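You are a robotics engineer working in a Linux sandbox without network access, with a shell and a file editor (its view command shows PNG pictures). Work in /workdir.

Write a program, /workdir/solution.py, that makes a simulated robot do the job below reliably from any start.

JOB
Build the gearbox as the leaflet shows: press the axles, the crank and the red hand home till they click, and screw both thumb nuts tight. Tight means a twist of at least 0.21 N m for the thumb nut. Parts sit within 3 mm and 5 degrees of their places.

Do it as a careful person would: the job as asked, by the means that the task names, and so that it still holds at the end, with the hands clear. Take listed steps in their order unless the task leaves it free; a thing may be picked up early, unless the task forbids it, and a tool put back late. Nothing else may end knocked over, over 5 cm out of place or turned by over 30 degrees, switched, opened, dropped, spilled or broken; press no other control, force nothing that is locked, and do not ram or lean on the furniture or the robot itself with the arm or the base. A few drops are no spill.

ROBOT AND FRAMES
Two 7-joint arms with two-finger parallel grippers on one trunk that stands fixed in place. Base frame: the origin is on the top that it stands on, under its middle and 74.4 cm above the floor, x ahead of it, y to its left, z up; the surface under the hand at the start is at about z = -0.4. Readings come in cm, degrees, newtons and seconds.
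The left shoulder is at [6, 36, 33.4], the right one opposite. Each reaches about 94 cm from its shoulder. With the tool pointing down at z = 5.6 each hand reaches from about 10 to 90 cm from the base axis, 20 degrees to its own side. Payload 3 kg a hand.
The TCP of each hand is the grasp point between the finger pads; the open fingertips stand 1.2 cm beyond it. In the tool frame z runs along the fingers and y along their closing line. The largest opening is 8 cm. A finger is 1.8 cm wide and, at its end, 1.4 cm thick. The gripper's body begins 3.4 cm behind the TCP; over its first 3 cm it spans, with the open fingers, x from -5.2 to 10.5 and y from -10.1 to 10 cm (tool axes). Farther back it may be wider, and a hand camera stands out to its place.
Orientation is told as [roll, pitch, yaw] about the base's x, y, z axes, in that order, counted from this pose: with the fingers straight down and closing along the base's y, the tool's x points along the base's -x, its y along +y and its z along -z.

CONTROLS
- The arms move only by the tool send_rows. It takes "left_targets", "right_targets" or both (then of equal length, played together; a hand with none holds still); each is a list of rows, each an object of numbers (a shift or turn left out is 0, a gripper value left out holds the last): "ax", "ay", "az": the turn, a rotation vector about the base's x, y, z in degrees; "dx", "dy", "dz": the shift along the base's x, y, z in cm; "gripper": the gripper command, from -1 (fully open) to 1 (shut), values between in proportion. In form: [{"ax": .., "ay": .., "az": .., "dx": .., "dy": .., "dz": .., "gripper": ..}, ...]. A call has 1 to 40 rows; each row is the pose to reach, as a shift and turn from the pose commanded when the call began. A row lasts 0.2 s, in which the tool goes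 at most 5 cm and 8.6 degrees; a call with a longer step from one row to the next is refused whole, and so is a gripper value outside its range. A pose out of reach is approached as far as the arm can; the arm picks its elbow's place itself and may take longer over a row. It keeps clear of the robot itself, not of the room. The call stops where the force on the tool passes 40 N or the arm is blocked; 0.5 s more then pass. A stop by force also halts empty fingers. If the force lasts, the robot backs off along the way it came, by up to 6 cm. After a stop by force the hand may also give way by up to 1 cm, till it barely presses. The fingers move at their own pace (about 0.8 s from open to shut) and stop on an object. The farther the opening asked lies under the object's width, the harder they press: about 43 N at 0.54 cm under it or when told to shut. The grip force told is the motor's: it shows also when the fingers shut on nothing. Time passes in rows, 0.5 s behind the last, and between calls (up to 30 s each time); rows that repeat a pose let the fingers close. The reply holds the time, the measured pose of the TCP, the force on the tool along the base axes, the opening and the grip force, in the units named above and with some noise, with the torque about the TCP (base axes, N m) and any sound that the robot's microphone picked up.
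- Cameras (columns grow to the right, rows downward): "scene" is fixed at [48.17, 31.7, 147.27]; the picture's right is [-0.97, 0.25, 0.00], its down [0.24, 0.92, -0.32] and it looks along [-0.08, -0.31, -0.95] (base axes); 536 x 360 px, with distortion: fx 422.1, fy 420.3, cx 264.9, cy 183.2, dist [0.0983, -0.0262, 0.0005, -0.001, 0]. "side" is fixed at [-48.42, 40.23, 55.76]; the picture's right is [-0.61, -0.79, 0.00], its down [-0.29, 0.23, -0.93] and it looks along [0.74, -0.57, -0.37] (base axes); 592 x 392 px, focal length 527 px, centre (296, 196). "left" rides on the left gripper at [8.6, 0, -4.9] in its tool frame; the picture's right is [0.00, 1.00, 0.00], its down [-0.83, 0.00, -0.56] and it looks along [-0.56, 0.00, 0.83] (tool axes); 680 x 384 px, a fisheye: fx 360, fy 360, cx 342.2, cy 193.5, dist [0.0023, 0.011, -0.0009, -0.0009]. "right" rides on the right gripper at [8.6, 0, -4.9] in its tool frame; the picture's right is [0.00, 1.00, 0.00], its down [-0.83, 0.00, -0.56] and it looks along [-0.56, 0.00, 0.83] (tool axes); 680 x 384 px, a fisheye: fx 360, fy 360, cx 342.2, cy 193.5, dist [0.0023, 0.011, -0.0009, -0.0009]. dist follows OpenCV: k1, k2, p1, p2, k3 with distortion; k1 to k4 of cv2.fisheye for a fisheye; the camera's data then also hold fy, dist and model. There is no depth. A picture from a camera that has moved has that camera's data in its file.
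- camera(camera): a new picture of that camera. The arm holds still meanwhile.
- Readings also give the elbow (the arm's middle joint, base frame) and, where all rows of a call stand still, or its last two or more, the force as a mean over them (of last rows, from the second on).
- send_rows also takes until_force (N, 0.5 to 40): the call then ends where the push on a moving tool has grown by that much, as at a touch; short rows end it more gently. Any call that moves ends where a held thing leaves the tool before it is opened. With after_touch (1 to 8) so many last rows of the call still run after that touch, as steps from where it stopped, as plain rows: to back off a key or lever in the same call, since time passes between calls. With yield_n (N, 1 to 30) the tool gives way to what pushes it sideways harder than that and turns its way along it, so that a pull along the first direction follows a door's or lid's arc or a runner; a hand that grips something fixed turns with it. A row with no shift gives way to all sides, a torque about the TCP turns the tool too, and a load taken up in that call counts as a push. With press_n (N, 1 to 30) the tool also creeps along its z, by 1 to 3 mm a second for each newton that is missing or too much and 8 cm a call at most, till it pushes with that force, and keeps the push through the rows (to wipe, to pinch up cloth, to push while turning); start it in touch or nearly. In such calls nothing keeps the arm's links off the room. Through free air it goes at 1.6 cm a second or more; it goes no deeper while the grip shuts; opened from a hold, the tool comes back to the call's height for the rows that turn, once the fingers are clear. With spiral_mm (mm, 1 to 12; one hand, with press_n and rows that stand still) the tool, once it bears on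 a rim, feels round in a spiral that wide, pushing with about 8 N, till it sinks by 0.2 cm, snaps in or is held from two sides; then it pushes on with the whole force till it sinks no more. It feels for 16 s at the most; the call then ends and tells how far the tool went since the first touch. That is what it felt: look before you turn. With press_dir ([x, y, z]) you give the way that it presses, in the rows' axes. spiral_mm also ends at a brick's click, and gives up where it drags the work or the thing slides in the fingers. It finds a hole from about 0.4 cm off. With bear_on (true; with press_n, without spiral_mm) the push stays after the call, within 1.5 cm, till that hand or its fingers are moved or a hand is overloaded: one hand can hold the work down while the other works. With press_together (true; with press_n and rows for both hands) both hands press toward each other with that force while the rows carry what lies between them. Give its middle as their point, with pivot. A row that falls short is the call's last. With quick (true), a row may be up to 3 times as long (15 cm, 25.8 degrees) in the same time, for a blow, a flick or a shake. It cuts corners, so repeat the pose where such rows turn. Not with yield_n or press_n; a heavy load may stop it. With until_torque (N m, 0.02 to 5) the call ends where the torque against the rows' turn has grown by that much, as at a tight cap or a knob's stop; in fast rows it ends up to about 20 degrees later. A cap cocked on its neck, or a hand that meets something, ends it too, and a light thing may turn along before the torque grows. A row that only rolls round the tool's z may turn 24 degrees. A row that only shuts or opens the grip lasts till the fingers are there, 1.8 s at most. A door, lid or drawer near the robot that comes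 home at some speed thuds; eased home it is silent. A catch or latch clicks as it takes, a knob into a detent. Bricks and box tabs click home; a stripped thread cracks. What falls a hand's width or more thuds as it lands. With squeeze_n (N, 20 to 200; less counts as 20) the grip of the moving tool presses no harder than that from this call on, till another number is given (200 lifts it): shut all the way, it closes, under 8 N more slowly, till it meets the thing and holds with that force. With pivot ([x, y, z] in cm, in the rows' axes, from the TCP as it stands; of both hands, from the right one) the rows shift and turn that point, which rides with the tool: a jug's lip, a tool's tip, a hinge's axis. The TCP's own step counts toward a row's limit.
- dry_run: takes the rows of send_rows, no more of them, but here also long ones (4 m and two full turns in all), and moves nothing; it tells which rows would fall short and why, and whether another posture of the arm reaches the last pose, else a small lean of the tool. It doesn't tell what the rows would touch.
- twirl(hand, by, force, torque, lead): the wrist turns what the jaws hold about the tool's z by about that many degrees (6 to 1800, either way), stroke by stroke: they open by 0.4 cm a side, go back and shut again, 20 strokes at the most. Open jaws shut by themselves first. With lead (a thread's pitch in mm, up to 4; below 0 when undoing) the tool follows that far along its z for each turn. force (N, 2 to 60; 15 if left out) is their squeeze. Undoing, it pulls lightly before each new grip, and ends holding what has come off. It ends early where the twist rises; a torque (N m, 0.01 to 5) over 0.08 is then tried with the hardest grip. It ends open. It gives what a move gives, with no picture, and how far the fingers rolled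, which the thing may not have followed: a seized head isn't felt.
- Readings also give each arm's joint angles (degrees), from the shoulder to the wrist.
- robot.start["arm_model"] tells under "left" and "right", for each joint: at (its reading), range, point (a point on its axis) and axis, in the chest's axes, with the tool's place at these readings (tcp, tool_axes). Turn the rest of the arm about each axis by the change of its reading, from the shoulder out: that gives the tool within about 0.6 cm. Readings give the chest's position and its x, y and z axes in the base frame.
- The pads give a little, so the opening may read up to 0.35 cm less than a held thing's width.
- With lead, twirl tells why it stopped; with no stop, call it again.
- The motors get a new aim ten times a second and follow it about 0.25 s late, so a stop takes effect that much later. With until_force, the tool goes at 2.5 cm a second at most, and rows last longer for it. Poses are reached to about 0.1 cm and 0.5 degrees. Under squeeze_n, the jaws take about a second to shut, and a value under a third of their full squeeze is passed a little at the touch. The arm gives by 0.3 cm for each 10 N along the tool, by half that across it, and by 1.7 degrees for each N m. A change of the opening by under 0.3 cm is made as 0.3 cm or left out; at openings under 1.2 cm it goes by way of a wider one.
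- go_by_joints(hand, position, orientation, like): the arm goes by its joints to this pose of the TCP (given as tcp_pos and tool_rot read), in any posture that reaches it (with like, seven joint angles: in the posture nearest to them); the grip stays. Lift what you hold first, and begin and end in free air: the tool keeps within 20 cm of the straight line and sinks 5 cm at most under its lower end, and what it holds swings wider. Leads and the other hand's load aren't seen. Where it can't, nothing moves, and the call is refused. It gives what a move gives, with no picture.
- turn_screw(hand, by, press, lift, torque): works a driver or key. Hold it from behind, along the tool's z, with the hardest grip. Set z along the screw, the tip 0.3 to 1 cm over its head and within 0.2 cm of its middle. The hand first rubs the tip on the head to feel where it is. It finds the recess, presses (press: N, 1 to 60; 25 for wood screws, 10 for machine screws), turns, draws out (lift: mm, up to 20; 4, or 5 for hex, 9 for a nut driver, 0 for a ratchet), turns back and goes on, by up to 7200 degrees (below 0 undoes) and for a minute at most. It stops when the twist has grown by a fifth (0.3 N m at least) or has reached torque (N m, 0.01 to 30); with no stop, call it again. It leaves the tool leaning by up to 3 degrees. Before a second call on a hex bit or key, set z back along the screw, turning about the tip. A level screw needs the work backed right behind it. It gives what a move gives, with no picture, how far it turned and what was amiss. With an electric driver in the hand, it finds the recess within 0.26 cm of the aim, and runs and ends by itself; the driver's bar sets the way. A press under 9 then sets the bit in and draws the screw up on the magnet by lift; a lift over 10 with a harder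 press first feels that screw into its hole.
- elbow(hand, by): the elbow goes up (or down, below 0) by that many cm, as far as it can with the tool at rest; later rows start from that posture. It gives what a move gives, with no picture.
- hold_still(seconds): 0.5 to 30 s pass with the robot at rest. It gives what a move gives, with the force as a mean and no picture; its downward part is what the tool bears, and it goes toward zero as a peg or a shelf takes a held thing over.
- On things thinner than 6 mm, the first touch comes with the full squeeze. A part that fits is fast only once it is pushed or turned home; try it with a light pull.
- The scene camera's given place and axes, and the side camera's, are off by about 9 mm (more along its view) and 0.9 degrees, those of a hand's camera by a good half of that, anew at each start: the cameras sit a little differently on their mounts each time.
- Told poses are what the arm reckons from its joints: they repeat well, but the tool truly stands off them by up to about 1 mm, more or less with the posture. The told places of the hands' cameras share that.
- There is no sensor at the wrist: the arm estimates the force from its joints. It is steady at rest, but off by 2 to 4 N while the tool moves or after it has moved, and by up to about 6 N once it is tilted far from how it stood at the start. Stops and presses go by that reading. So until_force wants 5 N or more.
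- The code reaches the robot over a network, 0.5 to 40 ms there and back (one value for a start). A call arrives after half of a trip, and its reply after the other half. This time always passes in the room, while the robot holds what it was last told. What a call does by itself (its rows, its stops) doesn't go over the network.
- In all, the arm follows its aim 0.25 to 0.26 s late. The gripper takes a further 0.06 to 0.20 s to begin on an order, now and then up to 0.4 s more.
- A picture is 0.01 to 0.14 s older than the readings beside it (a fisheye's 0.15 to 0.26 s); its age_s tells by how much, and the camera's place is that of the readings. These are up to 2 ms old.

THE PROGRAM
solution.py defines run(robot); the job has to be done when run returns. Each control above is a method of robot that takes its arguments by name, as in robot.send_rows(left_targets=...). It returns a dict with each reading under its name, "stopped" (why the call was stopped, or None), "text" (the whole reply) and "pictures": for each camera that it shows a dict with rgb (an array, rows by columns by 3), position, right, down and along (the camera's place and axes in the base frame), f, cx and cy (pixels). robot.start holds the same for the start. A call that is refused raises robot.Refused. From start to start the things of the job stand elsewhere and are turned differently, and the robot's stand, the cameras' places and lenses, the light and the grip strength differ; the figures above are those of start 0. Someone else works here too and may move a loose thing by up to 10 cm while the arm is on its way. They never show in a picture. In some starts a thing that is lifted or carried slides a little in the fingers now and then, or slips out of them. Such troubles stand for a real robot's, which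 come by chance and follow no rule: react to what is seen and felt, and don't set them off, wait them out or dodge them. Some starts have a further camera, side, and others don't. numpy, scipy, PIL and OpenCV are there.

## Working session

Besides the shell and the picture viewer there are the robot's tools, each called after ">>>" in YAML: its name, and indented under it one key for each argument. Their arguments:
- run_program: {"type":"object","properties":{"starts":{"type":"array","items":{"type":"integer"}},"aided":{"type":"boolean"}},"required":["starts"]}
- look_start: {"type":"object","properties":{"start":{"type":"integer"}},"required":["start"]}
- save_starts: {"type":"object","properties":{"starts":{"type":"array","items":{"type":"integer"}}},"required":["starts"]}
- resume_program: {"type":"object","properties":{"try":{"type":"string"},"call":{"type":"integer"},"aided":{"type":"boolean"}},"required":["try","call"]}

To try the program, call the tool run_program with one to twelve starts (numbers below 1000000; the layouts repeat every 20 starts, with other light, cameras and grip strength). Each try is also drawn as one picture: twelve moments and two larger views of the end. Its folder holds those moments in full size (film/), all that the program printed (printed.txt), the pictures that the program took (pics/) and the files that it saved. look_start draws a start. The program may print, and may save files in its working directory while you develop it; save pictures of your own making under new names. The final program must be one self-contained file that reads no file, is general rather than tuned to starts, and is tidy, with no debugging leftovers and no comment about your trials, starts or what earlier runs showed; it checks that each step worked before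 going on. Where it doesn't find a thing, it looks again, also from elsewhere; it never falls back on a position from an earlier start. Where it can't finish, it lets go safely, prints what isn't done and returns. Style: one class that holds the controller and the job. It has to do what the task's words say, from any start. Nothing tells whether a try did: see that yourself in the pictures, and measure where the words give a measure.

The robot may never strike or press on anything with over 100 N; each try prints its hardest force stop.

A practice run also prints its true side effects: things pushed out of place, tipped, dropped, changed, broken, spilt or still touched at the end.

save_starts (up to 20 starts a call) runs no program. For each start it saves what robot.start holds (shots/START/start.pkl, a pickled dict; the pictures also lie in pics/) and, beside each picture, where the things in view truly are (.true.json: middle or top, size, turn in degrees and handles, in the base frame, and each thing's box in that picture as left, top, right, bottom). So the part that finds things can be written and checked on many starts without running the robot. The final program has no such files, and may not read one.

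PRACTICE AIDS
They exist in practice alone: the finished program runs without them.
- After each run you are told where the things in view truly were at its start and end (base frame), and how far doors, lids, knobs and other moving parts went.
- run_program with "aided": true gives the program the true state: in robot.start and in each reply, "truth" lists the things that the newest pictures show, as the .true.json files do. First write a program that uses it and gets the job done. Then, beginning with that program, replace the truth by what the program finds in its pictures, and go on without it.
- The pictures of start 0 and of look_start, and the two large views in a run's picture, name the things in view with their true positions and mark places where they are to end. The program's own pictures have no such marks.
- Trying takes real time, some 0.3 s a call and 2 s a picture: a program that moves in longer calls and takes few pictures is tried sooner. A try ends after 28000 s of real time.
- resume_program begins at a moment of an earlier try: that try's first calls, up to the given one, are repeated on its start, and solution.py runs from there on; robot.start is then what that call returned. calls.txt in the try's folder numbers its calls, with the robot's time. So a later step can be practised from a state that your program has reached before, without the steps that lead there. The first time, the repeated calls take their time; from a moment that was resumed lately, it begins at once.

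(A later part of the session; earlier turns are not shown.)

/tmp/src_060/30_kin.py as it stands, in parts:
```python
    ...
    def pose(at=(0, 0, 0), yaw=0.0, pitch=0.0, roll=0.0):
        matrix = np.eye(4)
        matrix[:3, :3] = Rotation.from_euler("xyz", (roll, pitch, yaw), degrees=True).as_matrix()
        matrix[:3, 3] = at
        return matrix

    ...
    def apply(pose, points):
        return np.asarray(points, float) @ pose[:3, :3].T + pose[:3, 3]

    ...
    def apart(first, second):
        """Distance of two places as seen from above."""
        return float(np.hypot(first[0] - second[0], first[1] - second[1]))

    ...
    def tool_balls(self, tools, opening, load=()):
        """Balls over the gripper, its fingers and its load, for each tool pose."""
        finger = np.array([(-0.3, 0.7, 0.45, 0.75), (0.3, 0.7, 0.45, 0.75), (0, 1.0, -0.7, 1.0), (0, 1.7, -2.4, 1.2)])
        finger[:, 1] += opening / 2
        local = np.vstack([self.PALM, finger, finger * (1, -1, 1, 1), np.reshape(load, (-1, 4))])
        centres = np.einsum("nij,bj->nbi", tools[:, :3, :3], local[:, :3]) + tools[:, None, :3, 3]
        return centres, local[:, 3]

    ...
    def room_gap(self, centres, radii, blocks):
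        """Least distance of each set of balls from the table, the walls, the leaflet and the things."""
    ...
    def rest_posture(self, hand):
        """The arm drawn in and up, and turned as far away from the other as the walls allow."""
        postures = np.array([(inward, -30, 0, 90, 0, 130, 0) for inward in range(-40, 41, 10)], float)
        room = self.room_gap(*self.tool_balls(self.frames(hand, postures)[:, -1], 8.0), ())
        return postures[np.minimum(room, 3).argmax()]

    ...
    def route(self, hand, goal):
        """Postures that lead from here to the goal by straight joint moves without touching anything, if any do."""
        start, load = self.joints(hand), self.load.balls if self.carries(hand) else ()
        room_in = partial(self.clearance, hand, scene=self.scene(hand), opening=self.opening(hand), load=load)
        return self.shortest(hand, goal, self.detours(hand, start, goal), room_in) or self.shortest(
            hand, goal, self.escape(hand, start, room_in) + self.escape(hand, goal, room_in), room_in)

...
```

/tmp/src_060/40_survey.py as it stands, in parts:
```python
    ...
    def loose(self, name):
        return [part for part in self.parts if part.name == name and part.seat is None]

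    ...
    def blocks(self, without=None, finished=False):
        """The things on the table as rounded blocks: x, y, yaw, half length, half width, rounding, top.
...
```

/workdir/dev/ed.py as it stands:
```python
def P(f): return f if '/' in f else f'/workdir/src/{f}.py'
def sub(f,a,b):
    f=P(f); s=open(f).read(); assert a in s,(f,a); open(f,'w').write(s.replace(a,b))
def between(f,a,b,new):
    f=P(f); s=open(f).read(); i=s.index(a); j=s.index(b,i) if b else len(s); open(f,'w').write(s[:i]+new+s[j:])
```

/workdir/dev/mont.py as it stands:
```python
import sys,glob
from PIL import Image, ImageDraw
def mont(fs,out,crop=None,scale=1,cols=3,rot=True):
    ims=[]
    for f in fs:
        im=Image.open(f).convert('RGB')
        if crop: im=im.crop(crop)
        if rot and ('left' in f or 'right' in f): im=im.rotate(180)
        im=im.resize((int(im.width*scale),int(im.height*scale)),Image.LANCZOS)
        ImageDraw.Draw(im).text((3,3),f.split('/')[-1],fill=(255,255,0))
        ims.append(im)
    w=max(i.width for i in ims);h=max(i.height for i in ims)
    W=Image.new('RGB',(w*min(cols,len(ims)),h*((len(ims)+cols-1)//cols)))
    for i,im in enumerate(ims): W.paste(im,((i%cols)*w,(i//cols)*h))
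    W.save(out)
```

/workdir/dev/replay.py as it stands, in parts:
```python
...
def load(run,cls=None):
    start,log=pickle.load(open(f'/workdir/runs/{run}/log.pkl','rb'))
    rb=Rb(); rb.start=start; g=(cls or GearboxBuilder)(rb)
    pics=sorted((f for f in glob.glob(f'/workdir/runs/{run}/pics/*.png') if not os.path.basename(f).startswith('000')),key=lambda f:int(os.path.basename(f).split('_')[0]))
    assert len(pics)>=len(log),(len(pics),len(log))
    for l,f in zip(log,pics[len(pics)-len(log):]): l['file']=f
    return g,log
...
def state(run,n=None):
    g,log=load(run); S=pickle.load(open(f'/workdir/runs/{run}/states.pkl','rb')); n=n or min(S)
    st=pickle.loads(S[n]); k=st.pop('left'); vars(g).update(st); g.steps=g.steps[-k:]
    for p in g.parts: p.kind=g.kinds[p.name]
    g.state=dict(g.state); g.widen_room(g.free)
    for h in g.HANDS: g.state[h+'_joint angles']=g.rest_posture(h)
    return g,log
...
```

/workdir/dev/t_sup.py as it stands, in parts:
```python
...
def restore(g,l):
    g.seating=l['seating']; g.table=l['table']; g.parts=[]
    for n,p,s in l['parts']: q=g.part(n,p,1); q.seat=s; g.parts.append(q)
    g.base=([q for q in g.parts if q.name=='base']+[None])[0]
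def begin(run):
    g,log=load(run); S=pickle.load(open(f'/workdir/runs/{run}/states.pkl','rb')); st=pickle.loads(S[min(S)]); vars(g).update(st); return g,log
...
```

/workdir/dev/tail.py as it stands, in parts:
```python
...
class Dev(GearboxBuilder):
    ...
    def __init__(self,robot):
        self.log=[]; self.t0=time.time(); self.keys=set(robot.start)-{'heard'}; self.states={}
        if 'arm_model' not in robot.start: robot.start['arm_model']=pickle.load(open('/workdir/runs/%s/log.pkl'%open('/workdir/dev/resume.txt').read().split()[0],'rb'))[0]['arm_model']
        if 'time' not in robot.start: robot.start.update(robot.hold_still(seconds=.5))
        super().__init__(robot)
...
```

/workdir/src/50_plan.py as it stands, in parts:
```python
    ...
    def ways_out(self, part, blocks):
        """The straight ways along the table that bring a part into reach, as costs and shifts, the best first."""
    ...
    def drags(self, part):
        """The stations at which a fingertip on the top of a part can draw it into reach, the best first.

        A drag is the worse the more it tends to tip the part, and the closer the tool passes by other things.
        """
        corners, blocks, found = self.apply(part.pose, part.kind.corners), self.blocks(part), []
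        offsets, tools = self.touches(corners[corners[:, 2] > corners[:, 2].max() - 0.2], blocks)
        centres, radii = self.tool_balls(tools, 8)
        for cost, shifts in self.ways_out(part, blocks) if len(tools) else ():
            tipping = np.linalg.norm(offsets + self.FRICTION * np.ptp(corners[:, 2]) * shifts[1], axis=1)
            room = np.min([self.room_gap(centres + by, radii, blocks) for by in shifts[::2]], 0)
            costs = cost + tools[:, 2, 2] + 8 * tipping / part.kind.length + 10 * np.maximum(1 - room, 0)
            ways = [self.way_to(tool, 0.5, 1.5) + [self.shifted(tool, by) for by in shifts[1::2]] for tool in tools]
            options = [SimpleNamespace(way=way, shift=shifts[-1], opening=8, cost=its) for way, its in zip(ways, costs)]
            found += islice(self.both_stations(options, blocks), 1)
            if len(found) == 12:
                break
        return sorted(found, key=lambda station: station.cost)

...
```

>>> run_program:
  starts: [131,51]
  aided: true

```text
start 131: the program ran to its end; ended at 819 s after 333 calls; force stops 0; side effects: none; picture: runs/061_start131/film.png
truly, at the start (base frame, cm): gearbox base middle [25.1, 24.3, 5.3], turned -130.0 degrees; short brass collar middle [13.3, 28.0, 0.4], turned -107.0 degrees; short brass collar middle [8.2, 18.9, 0.4], turned -35.0 degrees; medium brass collar middle [-10.7, -11.3, 1.0], turned -155.0 degrees; tall brass collar middle [6.3, 14.0, 1.5], turned -20.0 degrees; input pinion middle [45.1, 62.5, 3.4], turned -134.0 degrees; double gear middle [11.8, 1.9, 2.1], turned -37.0 degrees; double gear middle [23.9, 47.8, 1.5], turned -88.0 degrees; output gear middle [9.5, -12.1, 2.6], turned 30.0 degrees; pillar sleeve middle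 [44.8, 52.6, 2.6], turned -64.0 degrees; pillar sleeve middle [-0.3, -14.6, 2.6], turned -143.0 degrees; wooden bridge middle [39.8, 15.0, 0.4], turned -116.0 degrees; scale ring middle [38.2, -15.3, 0.4], turned -145.0 degrees; steel axle middle [51.6, 45.9, 4.3], turned 127.0 degrees; steel axle middle [48.5, 43.5, 4.3], turned 127.0 degrees; steel axle middle [45.3, 41.1, 4.3], turned 127.0 degrees
truly, at the end (base frame, cm): gearbox base middle [25.1, 24.3, 5.3], turned -130.0 degrees; short brass collar middle [27.9, 10.0, 0.4], turned -76.0 degrees; short brass collar middle [5.6, 20.2, 0.4], turned -35.0 degrees; medium brass collar middle [-10.7, -11.3, 1.0], turned -155.0 degrees; tall brass collar middle [24.0, 4.0, 1.5], turned 9.0 degrees; input pinion middle [45.1, 62.5, 3.4], turned -134.0 degrees; double gear middle [11.8, 1.9, 2.1], turned -37.0 degrees; double gear middle [23.9, 47.8, 1.5], turned -88.0 degrees; output gear middle [9.5, -12.1, 2.6], turned 30.0 degrees; pillar sleeve middle [44.8, 52.6, 2.6], turned -64.0 degrees; pillar sleeve middle [-0.3, -14.6, 2.6], turned -143.0 degrees; wooden bridge middle [39.8, 15.0, 0.4], turned -116.0 degrees; scale ring middle [38.2, -15.3, 0.4], turned -145.0 degrees; steel axle middle [51.7, 45.9, 4.3], turned 127.0 degrees; steel axle middle [48.5, 43.5, 4.3], turned 127.0 degrees; steel axle middle [45.3, 41.1, 4.3], turned 127.0 degrees

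start 51: the program ran to its end; ended at 400 s after 193 calls; force stops 0; side effects: none; picture: runs/061_start51/film.png
truly, at the start (base frame, cm): gearbox base middle [25.1, 24.3, 5.3], turned -130.0 degrees; short brass collar middle [13.3, 28.0, 0.4], turned -107.0 degrees; short brass collar middle [8.2, 18.9, 0.4], turned -35.0 degrees; tall brass collar middle [6.3, 14.0, 1.5], turned -20.0 degrees; input pinion middle [45.1, 62.5, 3.3], turned -134.0 degrees; double gear middle [11.8, 1.9, 2.0], turned -37.0 degrees; double gear middle [23.9, 47.8, 1.5], turned -88.0 degrees; output gear middle [9.5, -12.1, 2.5], turned 30.0 degrees; pillar sleeve middle [44.8, 52.6, 2.6], turned -64.0 degrees; pillar sleeve middle [-0.3, -14.6, 2.6], turned -143.0 degrees; wooden bridge middle [39.8, 15.0, 0.4], turned -116.0 degrees; scale ring middle [38.2, -15.3, 0.3], turned -145.0 degrees; steel axle middle [51.7, 45.9, 4.2], turned 127.0 degrees; steel axle middle [48.5, 43.5, 4.2], turned 127.0 degrees; steel axle middle [45.3, 41.1, 4.2], turned 127.0 degrees; steel axle middle [42.1, 38.7, 4.2], turned 127.0 degrees
truly, at the end (base frame, cm): gearbox base middle [25.1, 24.3, 5.3], turned -130.0 degrees; short brass collar middle [32.0, 15.9, 0.4], turned -46.0 degrees; short brass collar middle [28.0, 10.0, 0.4], turned -5.0 degrees; medium brass collar middle [-10.7, -11.2, 0.9], turned -155.0 degrees; tall brass collar middle [24.0, 4.0, 1.5], turned 10.0 degrees; input pinion middle [45.1, 62.5, 3.3], turned -134.0 degrees; double gear middle [11.8, 1.9, 2.0], turned -37.0 degrees; double gear middle [23.9, 47.8, 1.5], turned -88.0 degrees; output gear middle [9.5, -12.1, 2.5], turned 30.0 degrees; pillar sleeve middle [44.8, 52.6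, 2.6], turned -64.0 degrees; pillar sleeve middle [-0.3, -14.6, 2.6], turned -143.0 degrees; wooden bridge middle [39.8, 15.0, 0.4], turned -116.0 degrees; scale ring middle [38.2, -15.3, 0.3], turned -145.0 degrees; steel axle middle [51.7, 45.9, 4.2], turned 127.0 degrees; steel axle middle [48.5, 43.5, 4.2], turned 127.0 degrees; steel axle middle [45.3, 41.1, 4.2], turned 127.0 degrees
```

```bash
cd /workdir; for s in 131 51; do echo == $s; grep -v "^    #\|^part" runs/061_start$s/printed.txt | cut -c1-170 | grep -v "^ *$"; done
```

```text
== 131
  feel 0 2.0 -> 0.073
table -0.0
  pick tall collar right [ 6.51 14.03  0.  ] tilt 20 w 1.8 cost 2.06 [ 36.  27.  45. 133.   1.  33.  72.]
  agree pick 0.89
  picked: op 1.74 held [-0.88  0.    2.93]
  put down tall collar [24.  4. -0.] 1.0
  drag short collar left [-18.97  -1.14   0.  ] [ 21.  -2. -69.] [ 3.62 17.62  2.62] [-27.  69.  71. 172. -84.  71.  66.]
  drag short collar right [-2.68  1.34  0.  ] [-17.  25. 119.] [ 4.97 16.76  4.47] [ 29.  43.  51. 131.  -6.  25. -37.]
Setback: no hand got at the short collar.
  located short collar [ 5.61 20.2   0.02] -> [ 5.67 20.32  0.02] up 1.0 belief 0.82
  drag short collar right [ 2.12 -2.12  0.  ] [-28. -10. 107.] [18.51 29.04  3.32] [ 67.  41.   9. 119. -11.  -9. -25.]
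Setback: no hand got at the short collar.
  located short collar [15.55 25.84  0.01] -> [12.94 27.88  0.88] up 0.0 belief 0.82
  pick short collar left [ 5.67 20.32  0.02] tilt -32 w 1.8 cost 4.35 [ -27.   48.   85.  170.  -53.   65. -131.]
  agree pick 0.9
Setback: the fingers missed the short collar.
  located short collar [ 5.63 20.2   0.02] -> [ 5.73 20.24  0.02] up 1.0 belief 0.96
  drag short collar left [4.96 0.65 0.  ] [ 52. -15.   1.] [14.33 23.34  4.42] [-45.  19.  58. 171.  12.  47.   0.]
Setback: no hand got at the short collar.
  located short collar [12.94 27.88  0.88] -> [13.3  28.05 -0.01] up 1.0 belief 0.83
  drag short collar right [6.51 2.57 0.  ] [ 51. -15.  -1.] [13.98 23.07  3.67] [50. 53. 23. 91. 26. 72. 62.]
Setback: no hand got at the short collar.
  located short collar [19.81 30.63 -0.01] -> [19.59 30.79 -0.01] up 1.0 belief 0.88
  pick short collar right [19.59 30.79 -0.01] tilt -20 w 1.8 cost 3.3 [ 31.  54.  47. 103. -30.  34. -54.]
  agree pick 0.91
  picked: op 1.68 held [0.39 0.   1.53]
  put down short collar [28. 10. -0.] 1.0
STEP 0 # 302 axle -8.175 t 756.2 real 857 base [25.11 24.39  0.01] -130.44
  pick axle right [42.19 38.8   0.46] tilt -20 w 0.8 cost 0.55 [62. 52.  2. 73. -1. 36. -3.]
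  agree pick 0.95
  picked: op 0.81 held [2.04 0.   6.07]
  base moved [0.13 0.15 0.05]
The axle has clicked home.
The axle has clicked home.
The axle has clicked home.
The axle has clicked home.
The short collar has clicked home.
The short collar has clicked home.
The medium collar has clicked home.
The tall collar has clicked home.
The pinion has clicked home.
The white gear has clicked home.
The blue gear has clicked home.
The green gear has clicked home.
The sleeve has clicked home.
The sleeve has clicked home.
The bridge has clicked home.
The ring has clicked home.
The nut has clicked home.
The nut has clicked home.
The crank has clicked home.
The red hand has clicked home.
The gearbox is built.
END t 818.6 real 905
== 51
  feel 0 2.0 -> 0.049
table -0.02
  pick tall collar right [ 6.34 13.98 -0.02] tilt 20 w 1.8 cost 2.13 [ 35.  27.  46. 134.   0.  32.  74.]
  agree pick 0.85
  picked: op 1.75 held [-0.95 -0.    2.92]
  put down tall collar [24.    4.   -0.02] 1.0
  drag short collar right [4.22 2.69 0.  ] [-23. -12. 144.] [10.3  22.77  3.47] [ 52.  37.  29. 131. -11.  -3. -63.]
Setback: no hand got at the short collar.
  located short collar [12.37 21.7  -0.02] -> [11.95 21.46 -0.02] up 1.0 belief 0.84
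  pick short collar right [11.95 21.46 -0.02] tilt -20 w 1.8 cost 2.58 [ 38.  35.  40. 126.  -5.  23. -76.]
  agree pick 0.88
  picked: op 1.67 held [0.46 0.   1.5 ]
  put down short collar [28.   10.   -0.02] 1.0
  drag short collar right [6.62 2.26 0.  ] [ 53. -17.  -1.] [13.85 22.86  3.82] [54. 53. 18. 89. 30. 76. 61.]
Setback: no hand got at the short collar.
  located short collar [19.81 30.27 -0.02] -> [19.63 30.2  -0.02] up 1.0 belief 0.93
  pick short collar right [19.63 30.2  -0.02] tilt -20 w 1.8 cost 2.63 [ 47.  41.  30. 110.  -7.  21. -49.]
  agree pick 0.89
  picked: op 1.67 held [ 0.45 -0.    1.56]
  put down short collar [32.   16.   -0.02] 1.0
STEP 0 # 171 axle -8.175 t 350.7 real 474 base [25.05 24.36 -0.03] -130.34
  pick axle right [42.01 38.73  0.51] tilt -20 w 0.8 cost 0.52 [63. 51.  2. 73. -1. 35. -3.]
  agree pick 0.95
  picked: op 0.8 held [2.12 0.   6.06]
The axle has clicked home.
The axle has clicked home.
The axle has clicked home.
The axle has clicked home.
The short collar has clicked home.
The short collar has clicked home.
The medium collar has clicked home.
The tall collar has clicked home.
The pinion has clicked home.
The white gear has clicked home.
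The blue gear has clicked home.
The green gear has clicked home.
The sleeve has clicked home.
The sleeve has clicked home.
The bridge has clicked home.
The ring has clicked home.
The nut has clicked home.
The nut has clicked home.
The crank has clicked home.
The red hand has clicked home.
The gearbox is built.
END t 399.8 real 510
```

```bash
cd /workdir; grep -A13 "^  drag" runs/061_start131/printed.txt | cut -c1-150 | grep -v "go_b\|look" | head -60; cd dev; cat > t_drag7.py <<'E'
from t_sup import *
from multiprocessing import Pool
def setup(run,n):
    g,log=begin(run); restore(g,[l for l in log if l['n']>=n][0]); g.state=dict(g.state)
    for h in g.HANDS: g.state[h+'_joint angles']=g.rest_posture(h)
    return g,log
def test(a):
    run,n,at,seed=a; g,log=setup(run,n); g.random=np.random.default_rng(seed)
    part=min(g.loose('short collar'),key=lambda p:g.apart(p.pose[:3,3],at)); part.pose[:2,3]=at
    t=time.time(); b=g.blocks(part); out=[]; W=g.ways_out(part,b); g.ways_out=lambda *a:W
    out.append(' '.join(f'{c:.1f}{s[-1][:2].round().astype(int)}' for c,s in W[:20]))
    for d in g.drags(part)[:6]:
        ang=Rotation.from_matrix((d.way[0]@g.DOWN)[:3,:3]).as_euler('yxz',degrees=True)
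        off=(g.apply(d.way[2],np.r_[np.sign(ang[:2])*(-.8,-5.2),1.2])-part.pose[:3,3])[:2]
        out.append(f"   {d.hand} {d.shift[:2].round()} cost {d.cost:.1f} way {[round(float(c),1) for c,s in W if np.allclose(s[-1],d.shift)]} off {off.round(1)} {ang.round()} room {g.room_gap(*g.tool_balls(np.array(d.way[2:]),8),b).min():.1f} route {len(g.route(d.hand,d.joints))}")
    return f"{a} {time.time()-t:.0f}s\n"+'\n'.join(out)
if __name__=='__main__':
    g,log=setup('061_start131',0)
    for l in log:
        if 60<l['n']<300: print(l['n'],l['hand'],l['by'],[(t['centre'],t.get('tilt')) for t in l['truth'] or [] if 'short' in t['name']],[p[:2,3].round(2) for n,p,s in l['parts'] if 'short' in n])
    for o in Pool(2).imap(test,[('061_start131',110,(8.29,18.86),0),('061_start51',110,(8.15,19.0),0)]): print(o,flush=True)
E
OMP_NUM_THREADS=1 python3 t_drag7.py
```

```text
  drag short collar left [-18.97  -1.14   0.  ] [ 21.  -2. -69.] [ 3.62 17.62  2.62] [-27.  69.  71. 172. -84.  71.  66.]
    #149 l send  [ 4.5  18.99  7.73] [ -0.4  35.9 -58.5] F [ 0.2 -0.7  1.7] Tz 0.17 op 7.97 0.0  {'left hand out of reach, approached as far as the ar
    #150 l send  [ 4.5  18.99  7.74] [ -0.4  35.9 -58.5] F [ 0.2 -0.6  1.7] Tz 0.18 op 7.97 0.1  {'left hand out of reach, approached as far as the ar
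--
  drag short collar right [-2.68  1.34  0.  ] [-17.  25. 119.] [ 4.97 16.76  4.47] [ 29.  43.  51. 131.  -6.  25. -37.]
    #155 r send  [ 31.57 -35.95  69.31] [-0.2  9.8  0. ] F [-0.1  0.4  0.4] Tz 0.05 op 8.0 0.1  
    #158 r send  [ 4.97 16.83  4.94] [ 26.2 -15.8 111.6] F [-1.3  0.2  0.1] Tz 0.03 op 8.0 0.1  
    #159 r send {'until_force': 7} [ 5.04 16.81  4.49] [ 25.8 -15.8 111.6] F [-0.7  0.7  1. ] Tz 0.14 op 8.0 0.1 the force on the tool changed by as m
    #160 r send  [ 5.   16.75  4.73] [ 25.9 -15.8 111.6] F [-0.9  0.8 -0.5] Tz 0.09 op 8.0 0.1  
    #161 r send {'until_force': 7} [ 5.02 16.81  4.48] [ 25.8 -15.8 112.1] F [-0.7  0.6  0.5] Tz 0.18 op 8.0 0.0 the force on the tool changed by as m
    #162 r send  [ 5.03 16.82  4.43] [ 25.4 -15.8 112.1] F [-1.1 -1.7  7.9] Tz 0.1 op 7.89 0.0  
    #163 r send {'until_force': 30} [ 2.51 18.17  4.42] [ 25.1 -15.9 112.1] F [ 2.9 -3.2  7. ] Tz -0.11 op 7.95 0.1  
    #164 r send  [ 2.51 18.17  4.42] [ 25.1 -15.9 112.1] F [ 2.9 -2.9  6.8] Tz -0.1 op 7.95 0.0  
    #165 r send  [ 2.36 18.11  5.29] [ 25.9 -15.8 112. ] F [-0.7 -0.3 -0.7] Tz 0.08 op 8.0 0.1  
    #166 r send  [ 3.07 18.03  6.64] [ 26.  -15.8 112. ] F [ 0.6  0.7 -0.2] Tz 0.05 op 8.0 0.1  
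Setback: no hand got at the short collar.
--
  drag short collar right [ 2.12 -2.12  0.  ] [-28. -10. 107.] [18.51 29.04  3.32] [ 67.  41.   9. 119. -11.  -9. -25.]
    #193 r send  [18.51 29.    3.85] [-11.3 -27.6 111.9] F [ 0.1 -0.9  0.8] Tz 0.37 op 8.0 0.1  
    #194 r send {'until_force': 7} [18.57 29.04  3.36] [-11.1 -27.6 111.8] F [1.4 0.  0.6] Tz 0.17 op 8.0 0.1 the force on the tool changed by as much
    #195 r send  [18.58 29.06  3.57] [-11.  -27.6 111.8] F [1.5 0.3 0.1] Tz 0.19 op 8.0 0.0  
    #196 r send {'until_force': 7} [18.57 29.05  3.34] [-10.6 -27.7 111.7] F [1.1 0.1 0.7] Tz 0.3 op 8.0 0.1 the force on the tool changed by as much 
    #197 r send  [18.59 29.06  3.34] [-10.8 -27.8 111.8] F [ 1.5 -1.5  5.5] Tz 0.37 op 7.97 0.0  
    #198 r send {'until_force': 30} [20.63 26.94  3.07] [-11.2 -27.7 112. ] F [0.4 0.1 0.9] Tz 0.12 op 8.0 0.0  
    #199 r send  [20.64 26.95  3.07] [-11.2 -27.7 112. ] F [0.4 0.1 0.9] Tz 0.12 op 8.0 0.1  
    #200 r send  [20.66 26.91  4.19] [-11.2 -27.7 111.9] F [ 0.7 -0.3  0.7] Tz 0.23 op 8.0 0.0  
--
  drag short collar left [4.96 0.65 0.  ] [ 52. -15.   1.] [14.33 23.34  4.42] [-45.  19.  58. 171.  12.  47.   0.]
    #246 l send  [15.2  23.57  5.56] [-23.9  49.4 -17.9] F [-0.3 -1.8  1.8] Tz 0.08 op 7.97 0.1  {'left hand out of reach, approached as far as the ar
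    #247 l send  [15.2  23.57  5.57] [-23.9  49.4 -17.9] F [-0.3 -1.9  1.8] Tz 0.08 op 7.97 0.1  
    #248 l send  [15.21 23.59  6.74] [-23.9  49.4 -17.9] F [-1.  -1.8  1.7] Tz 0.01 op 7.97 0.1  
    #249 l send  [16.31 23.82  7.63] [-23.9  49.4 -17.9] F [-1.2 -2.1  1.5] Tz -0.06 op 7.97 0.1  
Setback: no hand got at the short collar.
--
  drag short collar right [6.51 2.57 0.  ] [ 51. -15.  -1.] [13.98 23.07  3.67] [50. 53. 23. 91. 26. 72. 62.]
    #268 r send  [14.01 23.07  4.15] [-22.9  48.9 -18.3] F [-0.1  1.2 -0.4] Tz 0.3 op 8.0 0.1  
    #269 r send {'until_force': 7} [14.02 23.16  3.65] [-22.8  48.9 -18.1] F [0.  0.8 1.8] Tz 0.33 op 8.0 0.0 the force on the tool changed by as much
    #270 r send  [13.97 23.12  3.89] [-22.9  48.9 -18.3] F [-1.2  1.4 -0.3] Tz 0.15 op 8.0 0.0  
    #271 r send {'until_force': 7} [14.04 23.18  3.63] [-22.5  48.8 -17.9] F [-0.6  2.3  1. ] Tz 0.37 op 8.0 0.0 the force on the tool changed by as m
    #272 r send  [14.05 23.18  3.59] [-22.   49.1 -17.4] F [-0.9 -1.5  7.6] Tz 0.38 op 7.89 0.1  
    #273 r send {'until_force': 30} [20.39 25.73  3.62] [-22.2  48.9 -17.6] F [-3.4 -0.6  7.4] Tz 0.43 op 7.95 0.0  
    #274 r send  [20.39 25.73  3.62] [-22.2  48.9 -17.5] F [-3.3 -0.7  7. ] Tz 0.44 op 7.95 0.0  
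    #275 r send  [20.48 25.64  4.44] [-23.1  48.5 -18.5] F [-1.4  1.1 -0.4] Tz 0.34 op 8.0 0.1  
    #276 r send  [21.66 25.83  5.36] [-23.1  48.5 -18.5] F [-0.2  0.6 -1.4] Tz 0.01 op 8.0 0.1  
Setback: no hand got at the short collar.
62 left look_from<gauge [([13.3, 28.0, 0.4], 0), ([8.2, 18.9, 0.4], 0)] []
65 left look_from<gauge [([13.3, 28.0, 0.4], 0), ([8.2, 18.9, 0.4], 0)] []
68 left look_from<gauge [([13.3, 28.0, 0.4], 0), ([8.2, 18.9, 0.4], 0)] []
72 left sight_base<feel [([13.3, 28.0, 0.4], 0), ([8.2, 18.9, 0.4], 0)] []
81 left inspect<search [([13.3, 28.0, 0.4], 0), ([8.2, 18.9, 0.4], 0)] []
84 left inspect<search [([13.3, 28.0, 0.4], 0), ([8.2, 18.9, 0.4], 0)] []
91 right inspect<search [([13.3, 28.0, 0.4], 0), ([8.2, 18.9, 0.4], 0)] []
99 right inspect<search [([13.3, 28.0, 0.4], 0), ([8.2, 18.9, 0.4], 0)] [array([ 8.29, 18.86]), array([13.43, 27.97])]
114 left inspect<search [([13.3, 28.0, 0.4], 0), ([8.2, 18.9, 0.4], 0)] [array([ 8.29, 18.86]), array([13.43, 27.97])]
118 left inspect<search [([13.3, 28.0, 0.4], 0), ([8.2, 18.9, 0.4], 0)] [array([ 8.29, 18.86]), array([13.43, 27.97])]
129 right pick<make_room [([13.3, 28.0, 0.4], 0), ([8.2, 18.9, 0.4], 0)] [array([ 8.29, 18.86]), array([13.43, 27.97])]
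171 right inspect<locate [([13.3, 28.0, 0.4], 0), ([5.6, 20.2, 0.4], 0)] [array([ 5.61, 20.2 ]), array([13.43, 27.97])]
187 left inspect<locate [([13.3, 28.0, 0.4], 0), ([5.6, 20.2, 0.4], 0)] [array([ 5.61, 20.2 ]), array([13.43, 27.97])]
204 right inspect<locate [([13.2, 28.0, 0.4], 0), ([5.6, 20.2, 0.4], 0)] [array([15.55, 25.84]), array([ 5.67, 20.32])]
208 right inspect<locate [([13.2, 28.0, 0.4], 0), ([5.6, 20.2, 0.4], 0)] [array([15.55, 25.84]), array([ 5.67, 20.32])]
213 left inspect<locate [([13.2, 28.0, 0.4], 0), ([5.6, 20.2, 0.4], 0)] [array([15.55, 25.84]), array([ 5.67, 20.32])]
216 left inspect<search [([13.2, 28.0, 0.4], 0), ([5.6, 20.2, 0.4], 0)] [array([ 5.67, 20.32])]
223 left pick<make_room [([13.2, 28.0, 0.4], 0), ([5.6, 20.2, 0.4], 0)] [array([ 5.67, 20.32]), array([12.94, 27.88])]
233 left inspect<locate [([13.2, 28.0, 0.4], 0), ([5.6, 20.2, 0.4], 0)] [array([ 5.63, 20.2 ]), array([12.94, 27.88])]
238 left inspect<locate [([13.2, 28.0, 0.4], 0), ([5.6, 20.2, 0.4], 0)] [array([ 5.63, 20.2 ]), array([12.94, 27.88])]
253 left inspect<locate [([13.2, 28.0, 0.4], 0), ([5.6, 20.2, 0.4], 0)] [array([12.94, 27.88]), array([ 5.73, 20.24])]
256 left inspect<locate [([13.2, 28.0, 0.4], 0), ([5.6, 20.2, 0.4], 0)] [array([12.94, 27.88]), array([ 5.73, 20.24])]
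259 left inspect<search [([13.2, 28.0, 0.4], 0), ([5.6, 20.2, 0.4], 0)] [array([ 5.73, 20.24])]
265 right inspect<search [([13.2, 28.0, 0.4], 0), ([5.6, 20.2, 0.4], 0)] [array([ 5.73, 20.24])]
280 right inspect<locate [([19.6, 30.6, 0.4], 0), ([5.6, 20.2, 0.4], 0)] [array([ 5.73, 20.24]), array([19.81, 30.63])]
285 left inspect<locate [([19.6, 30.6, 0.4], 0), ([5.6, 20.2, 0.4], 0)] [array([ 5.73, 20.24]), array([19.81, 30.63])]
291 right pick<make_room [([19.6, 30.6, 0.4], 0), ([5.6, 20.2, 0.4], 0)] [array([ 5.73, 20.24]), array([19.59, 30.79])]
('061_start131', 110, (8.29, 18.86), 0) 101s
2.1[6 4] 2.2[-15   3] 2.2[3 4] 2.4[-19  -1] 2.5[5 5] 2.5[-19   4] 2.8[-5 -2] 2.9[  1 -11] 3.0[-2  3] 3.0[-11  -1] 3.2[2 2] 3.2[-7  1] 3.2[-6 -4] 3.3[-4  3] 3.3[-11   2] 3.3[1 3] 3.4[-15  -1] 3.4[-18  -6] 3.4[-7 -2] 3.5[-1  3]
   left [-19.   4.] cost 4.3 way [2.5] off [ 0.2 -0.1] [ 23.  -4. -84.] room 1.1 route 5
   left [-15.   3.] cost 5.3 way [2.2] off [ 0.2 -0.1] [ 23.  -4. -84.] room 1.1 route 5
   left [-5. -2.] cost 5.5 way [2.8] off [0.6 0.2] [ 26.  -2. -48.] room 1.5 route 5
   right [-2.  3.] cost 5.6 way [3.0] off [ 0.2 -0.2] [-13.   8. 137.] room 1.5 route 3
   right [6. 4.] cost 5.8 way [2.1] off [-0.3  0.1] [-24. -11. 142.] room 1.0 route 3
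   right [-7.  1.] cost 6.0 way [3.2] off [ 0.5 -0.3] [ 21. -12. -27.] room 1.1 route 3
('061_start51', 110, (8.15, 19.0), 0) 176s
2.0[4 3] 2.1[6 4] 2.1[-15   3] 2.2[3 4] 2.2[-19  -1] 2.5[5 5] 2.5[-3 -6] 2.5[-19   4] 2.6[-3 -4] 2.8[-5 -2] 2.9[-11   0] 3.0[  0 -11] 3.0[-2  3] 3.0[-5  1] 3.0[-3 -2] 3.1[-3  1] 3.1[-1  3] 3.2[-7  2] 3.2[2 2] 3.2[-11   2]
   left [-19.   4.] cost 3.6 way [2.5] off [ 0.4 -0.3] [ 24.  -1. -86.] room 1.5 route 5
   left [-15.   3.] cost 4.5 way [2.1] off [ 0.4 -0.3] [ 24.  -1. -86.] room 1.5 route 6
   right [-2.  3.] cost 5.1 way [3.0] off [ 0.4 -0.4] [-14.  11. 132.] room 1.5 route 3
   left [-5. -2.] cost 5.6 way [2.8] off [0.4 0.2] [  57.   23. -158.] room 1.4 route 5
   left [-19.  -1.] cost 5.7 way [2.2] off [0.  0.3] [ -8.   1. 122.] room 1.4 route 0
   right [3. 4.] cost 6.2 way [2.2] off [ 0.1 -0.6] [-19.  15. 119.] room 0.7 route 3
```

```bash
cd /workdir; cat > /tmp/e.py <<'E'
import sys; sys.path.insert(0,'/workdir/dev')
from ed import *
sub('50_plan','costs = cost + tools[:, 2, 2]','costs = 2 * cost + tools[:, 2, 2]')
E
python3 /tmp/e.py; python3 - <<'E'
import glob,os,json
for s in (125,126):
    run=f'/workdir/runs/060_start{s}'
    calls=[l.split() for l in open(run+'/calls.txt')]
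    cams=[c for c in calls if c[3]=='camera']
    fs=sorted((f for f in glob.glob(run+'/pics/*.png') if not os.path.basename(f).startswith('000')),key=lambda f:int(os.path.basename(f).split('_')[0]))
    print(s,len(cams),len(fs),os.listdir(run+'/film'))
    for c,f in list(zip(cams,fs))[-(52 if s==125 else 30):-8]:
        p=json.load(open(f[:-3]+'json')); print(c[0],c[1],os.path.basename(f),[round(x) for x in p['position']],end=' | ')
    print()
E
```

```text
125 144 144 ['04_336s.png', '01_47s.png', '10_2249s.png', '05_642s.png', '11_2406s.png', '07_1089s.png', '09_1646s.png', '00_0s.png', '02_141s.png', '03_219s.png', '06_794s.png', '08_1339s.png']
771 1269.0 832_right.png [44, 17, 21] | 774 1273.1 836_right.png [30, 9, 21] | 778 1278.7 840_right.png [45, 15, 13] | 787 1289.8 849_right.png [32, 14, 20] | 798 1302.9 860_right.png [43, 11, 21] | 801 1307.1 863_right.png [58, 19, 21] | 804 1311.0 866_right.png [52, 35, 21] | 807 1314.5 869_right.png [39, 33, 21] | 810 1318.5 872_right.png [45, 18, 21] | 813 1322.7 875_right.png [31, 10, 21] | 817 1329.0 879_right.png [45, 18, 13] | 826 1340.1 889_right.png [33, 17, 20] | 837 1354.2 900_right.png [48, 11, 21] | 840 1358.3 903_right.png [58, 23, 21] | 843 1364.4 906_right.png [34, 19, 21] | 846 1368.1 909_right.png [27, 11, 21] | 849 1373.1 912_right.png [43, 14, 21] | 852 1377.1 915_right.png [43, 30, 21] | 856 1385.1 919_right.png [45, 18, 13] | 865 1396.9 928_right.png [34, 17, 20] | 876 1409.9 940_right.png [48, 11, 21] | 879 1414.1 943_right.png [58, 23, 21] | 882 1420.1 946_right.png [34, 19, 21] | 885 1423.3 949_right.png [22, 18, 21] | 888 1427.6 952_right.png [36, 10, 21] | 891 1431.7 955_right.png [47, 22, 21] | 894 1436.7 958_right.png [46, 22, 19] | 897 1440.8 961_right.png [37, 11, 19] | 900 1445.1 964_right.png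 [24, 19, 19] | 907 1461.2 971_left.png [45, 21, 13] | 916 1475.4 980_left.png [35, 25, 20] | 926 1491.9 991_left.png [35, 31, 19] | 935 1506.8 1000_left.png [43, -3, 13] | 944 1520.0 1009_left.png [35, 23, 20] | 954 1534.8 1019_left.png [35, 23, 20] | 966 1556.0 1031_right.png [46, 7, 10] | 975 1568.5 1041_right.png [37, 27, 17] | 988 1587.7 1054_right.png [37, 28, 18] | 993 1593.3 1059_right.png [41, 11, 21] | 996 1597.5 1062_right.png [47, 27, 21] | 999 1603.5 1065_right.png [25, 14, 21] | 1004 1610.7 1070_right.png [37, 28, 18] | 1206 1978.6 1276_right.png [37, 28, 18] | 1219 2016.5 1290_left.png [44, 41, 14] | 
126 98 98 ['03_178s.png', '02_100s.png', '09_1247s.png', '05_431s.png', '08_1012s.png', '06_660s.png', '01_45s.png', '11_1858s.png', '00_0s.png', '10_1538s.png', '04_280s.png', '07_821s.png']
545 888.2 599_right.png [51, 32, 20] | 548 892.4 602_right.png [32, 12, 20] | 551 896.5 605_right.png [22, 0, 20] | 554 900.7 608_right.png [8, 8, 20] | 558 907.2 612_right.png [44, 12, 13] | 569 920.3 624_right.png [35, 13, 20] | 572 925.0 627_right.png [54, 13, 20] | 575 928.9 630_right.png [55, 29, 20] | 578 933.4 633_right.png [55, 25, 18] | 581 938.4 636_right.png [34, 21, 18] | 584 942.5 639_right.png [34, 37, 18] | 588 951.1 643_right.png [43, 21, 13] | 597 963.2 653_right.png [16, 5, 20] | 609 981.6 665_right.png [18, 4, 19] | 618 996.6 674_right.png [49, -16, 15] | 627 1009.0 683_right.png [13, -1, 22] | 639 1028.9 696_right.png [24, 3, 19] | 648 1044.6 705_right.png [43, -1, 10] | 657 1057.2 714_right.png [36, 28, 17] | 670 1075.0 728_right.png [36, 25, 17] | 802 1351.8 864_right.png [36, 25, 17] | 811 1368.8 873_right.png [43, 12, 13] | 
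```

View /workdir/runs/060_start125/film.png

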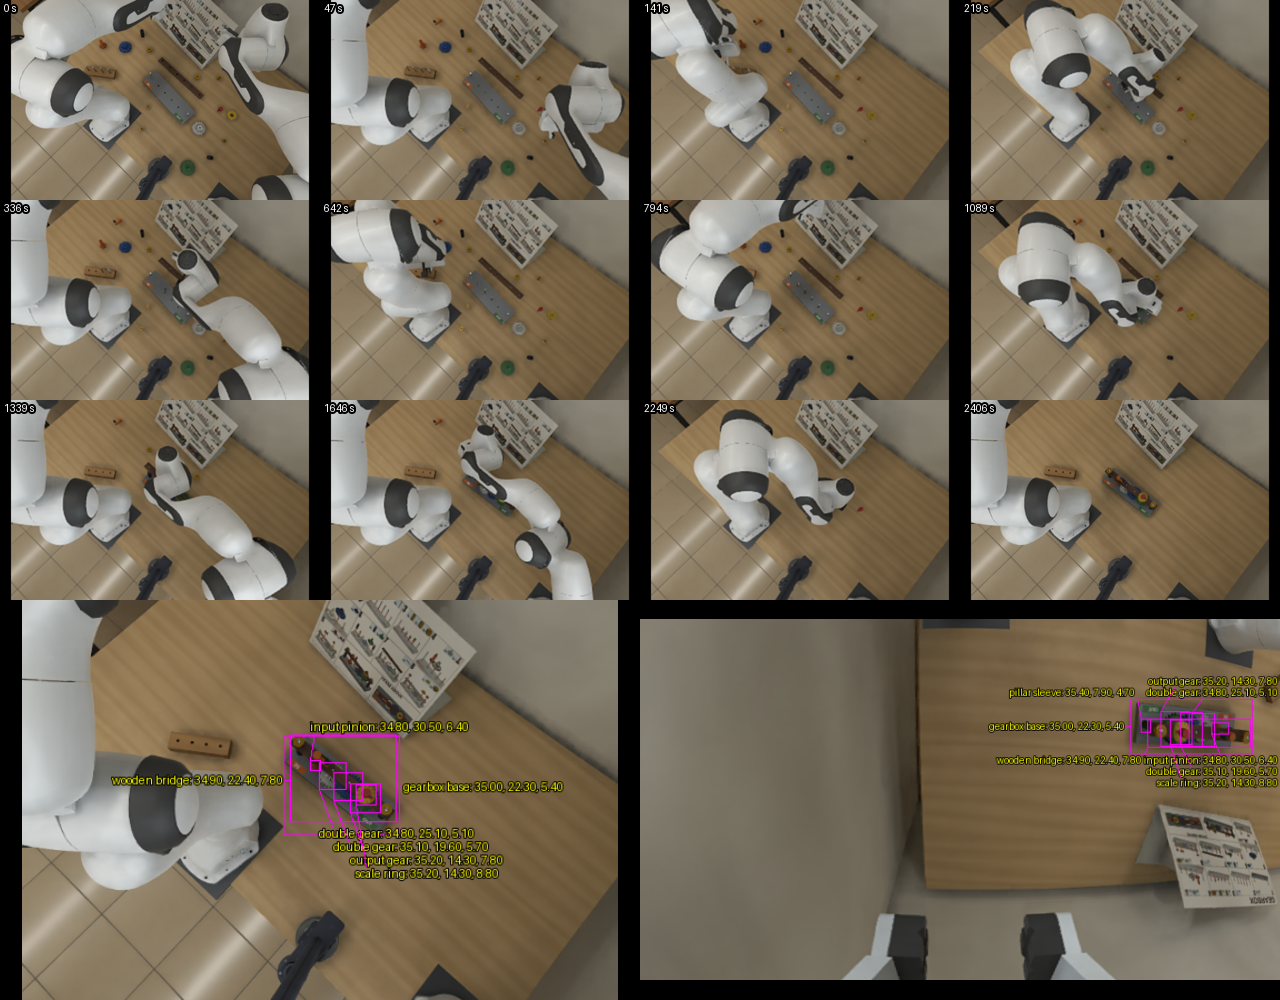

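```bash
cd /workdir; ls runs/060_start125/pics/*.png | xargs -n1 basename | sort -n | awk -F_ '$1>770 && $1<850' | tr '\n' ' '; sed -n 738,800p runs/060_start125/calls.txt | awk '{printf "%s:%s:%s ", $1,$2,substr($4,1,4)}'; cat > /tmp/m.py <<'E'
import sys; sys.path.insert(0,'dev')
from mont import mont
import glob
fs=[]
for n in sys.argv[2:]: fs+=glob.glob(f'runs/{sys.argv[1]}/pics/{int(n):03d}_*.png')
mont(fs,'v/m.png',cols=2,scale=1)
E
python3 /tmp/m.py 060_start125 840 849 879 889 919 928
```

```text
775_left.png 785_left.png 798_right.png 809_right.png 820_right.png 823_right.png 826_right.png 829_right.png 832_right.png 836_right.png 840_right.png 849_right.png 738:1229.0:send 739:1230.5:send 740:1231.3:send 741:1232.6:send 742:1233.8:send 743:1235.3:send 744:1236.3:send 745:1237.3:go_b 746:1238.7:go_b 747:1239.9:hold 748:1240.0:came 749:1241.5:go_b 750:1242.4:go_b 751:1243.4:send 752:1245.9:send 753:1247.3:send 754:1248.2:send 755:1249.4:send 756:1250.8:send 757:1252.0:go_b 758:1253.2:hold 759:1253.3:came 760:1256.2:go_b 761:1257.4:hold 762:1257.5:came 763:1260.2:go_b 764:1261.4:hold 765:1261.4:came 766:1263.6:go_b 767:1264.9:hold 768:1264.9:came 769:1267.7:go_b 770:1268.9:hold 771:1269.0:came 772:1271.8:go_b 773:1273.1:hold 774:1273.1:came 775:1275.7:send 776:1277.4:go_b 777:1278.7:hold 778:1278.7:came 779:1280.9:send 780:1282.7:send 781:1283.6:send 782:1285.2:send 783:1286.1:send 784:1287.1:go_b 785:1288.5:go_b 786:1289.7:hold 787:1289.8:came 788:1291.3:go_b 789:1292.2:go_b 790:1293.1:send 791:1295.7:send 792:1297.1:send 793:1298.0:send 794:1299.2:send 795:1300.4:send 796:1301.6:go_b 797:1302.8:hold 798:1302.9:came 799:1305.8:go_b 800:1307.0:hold 
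```

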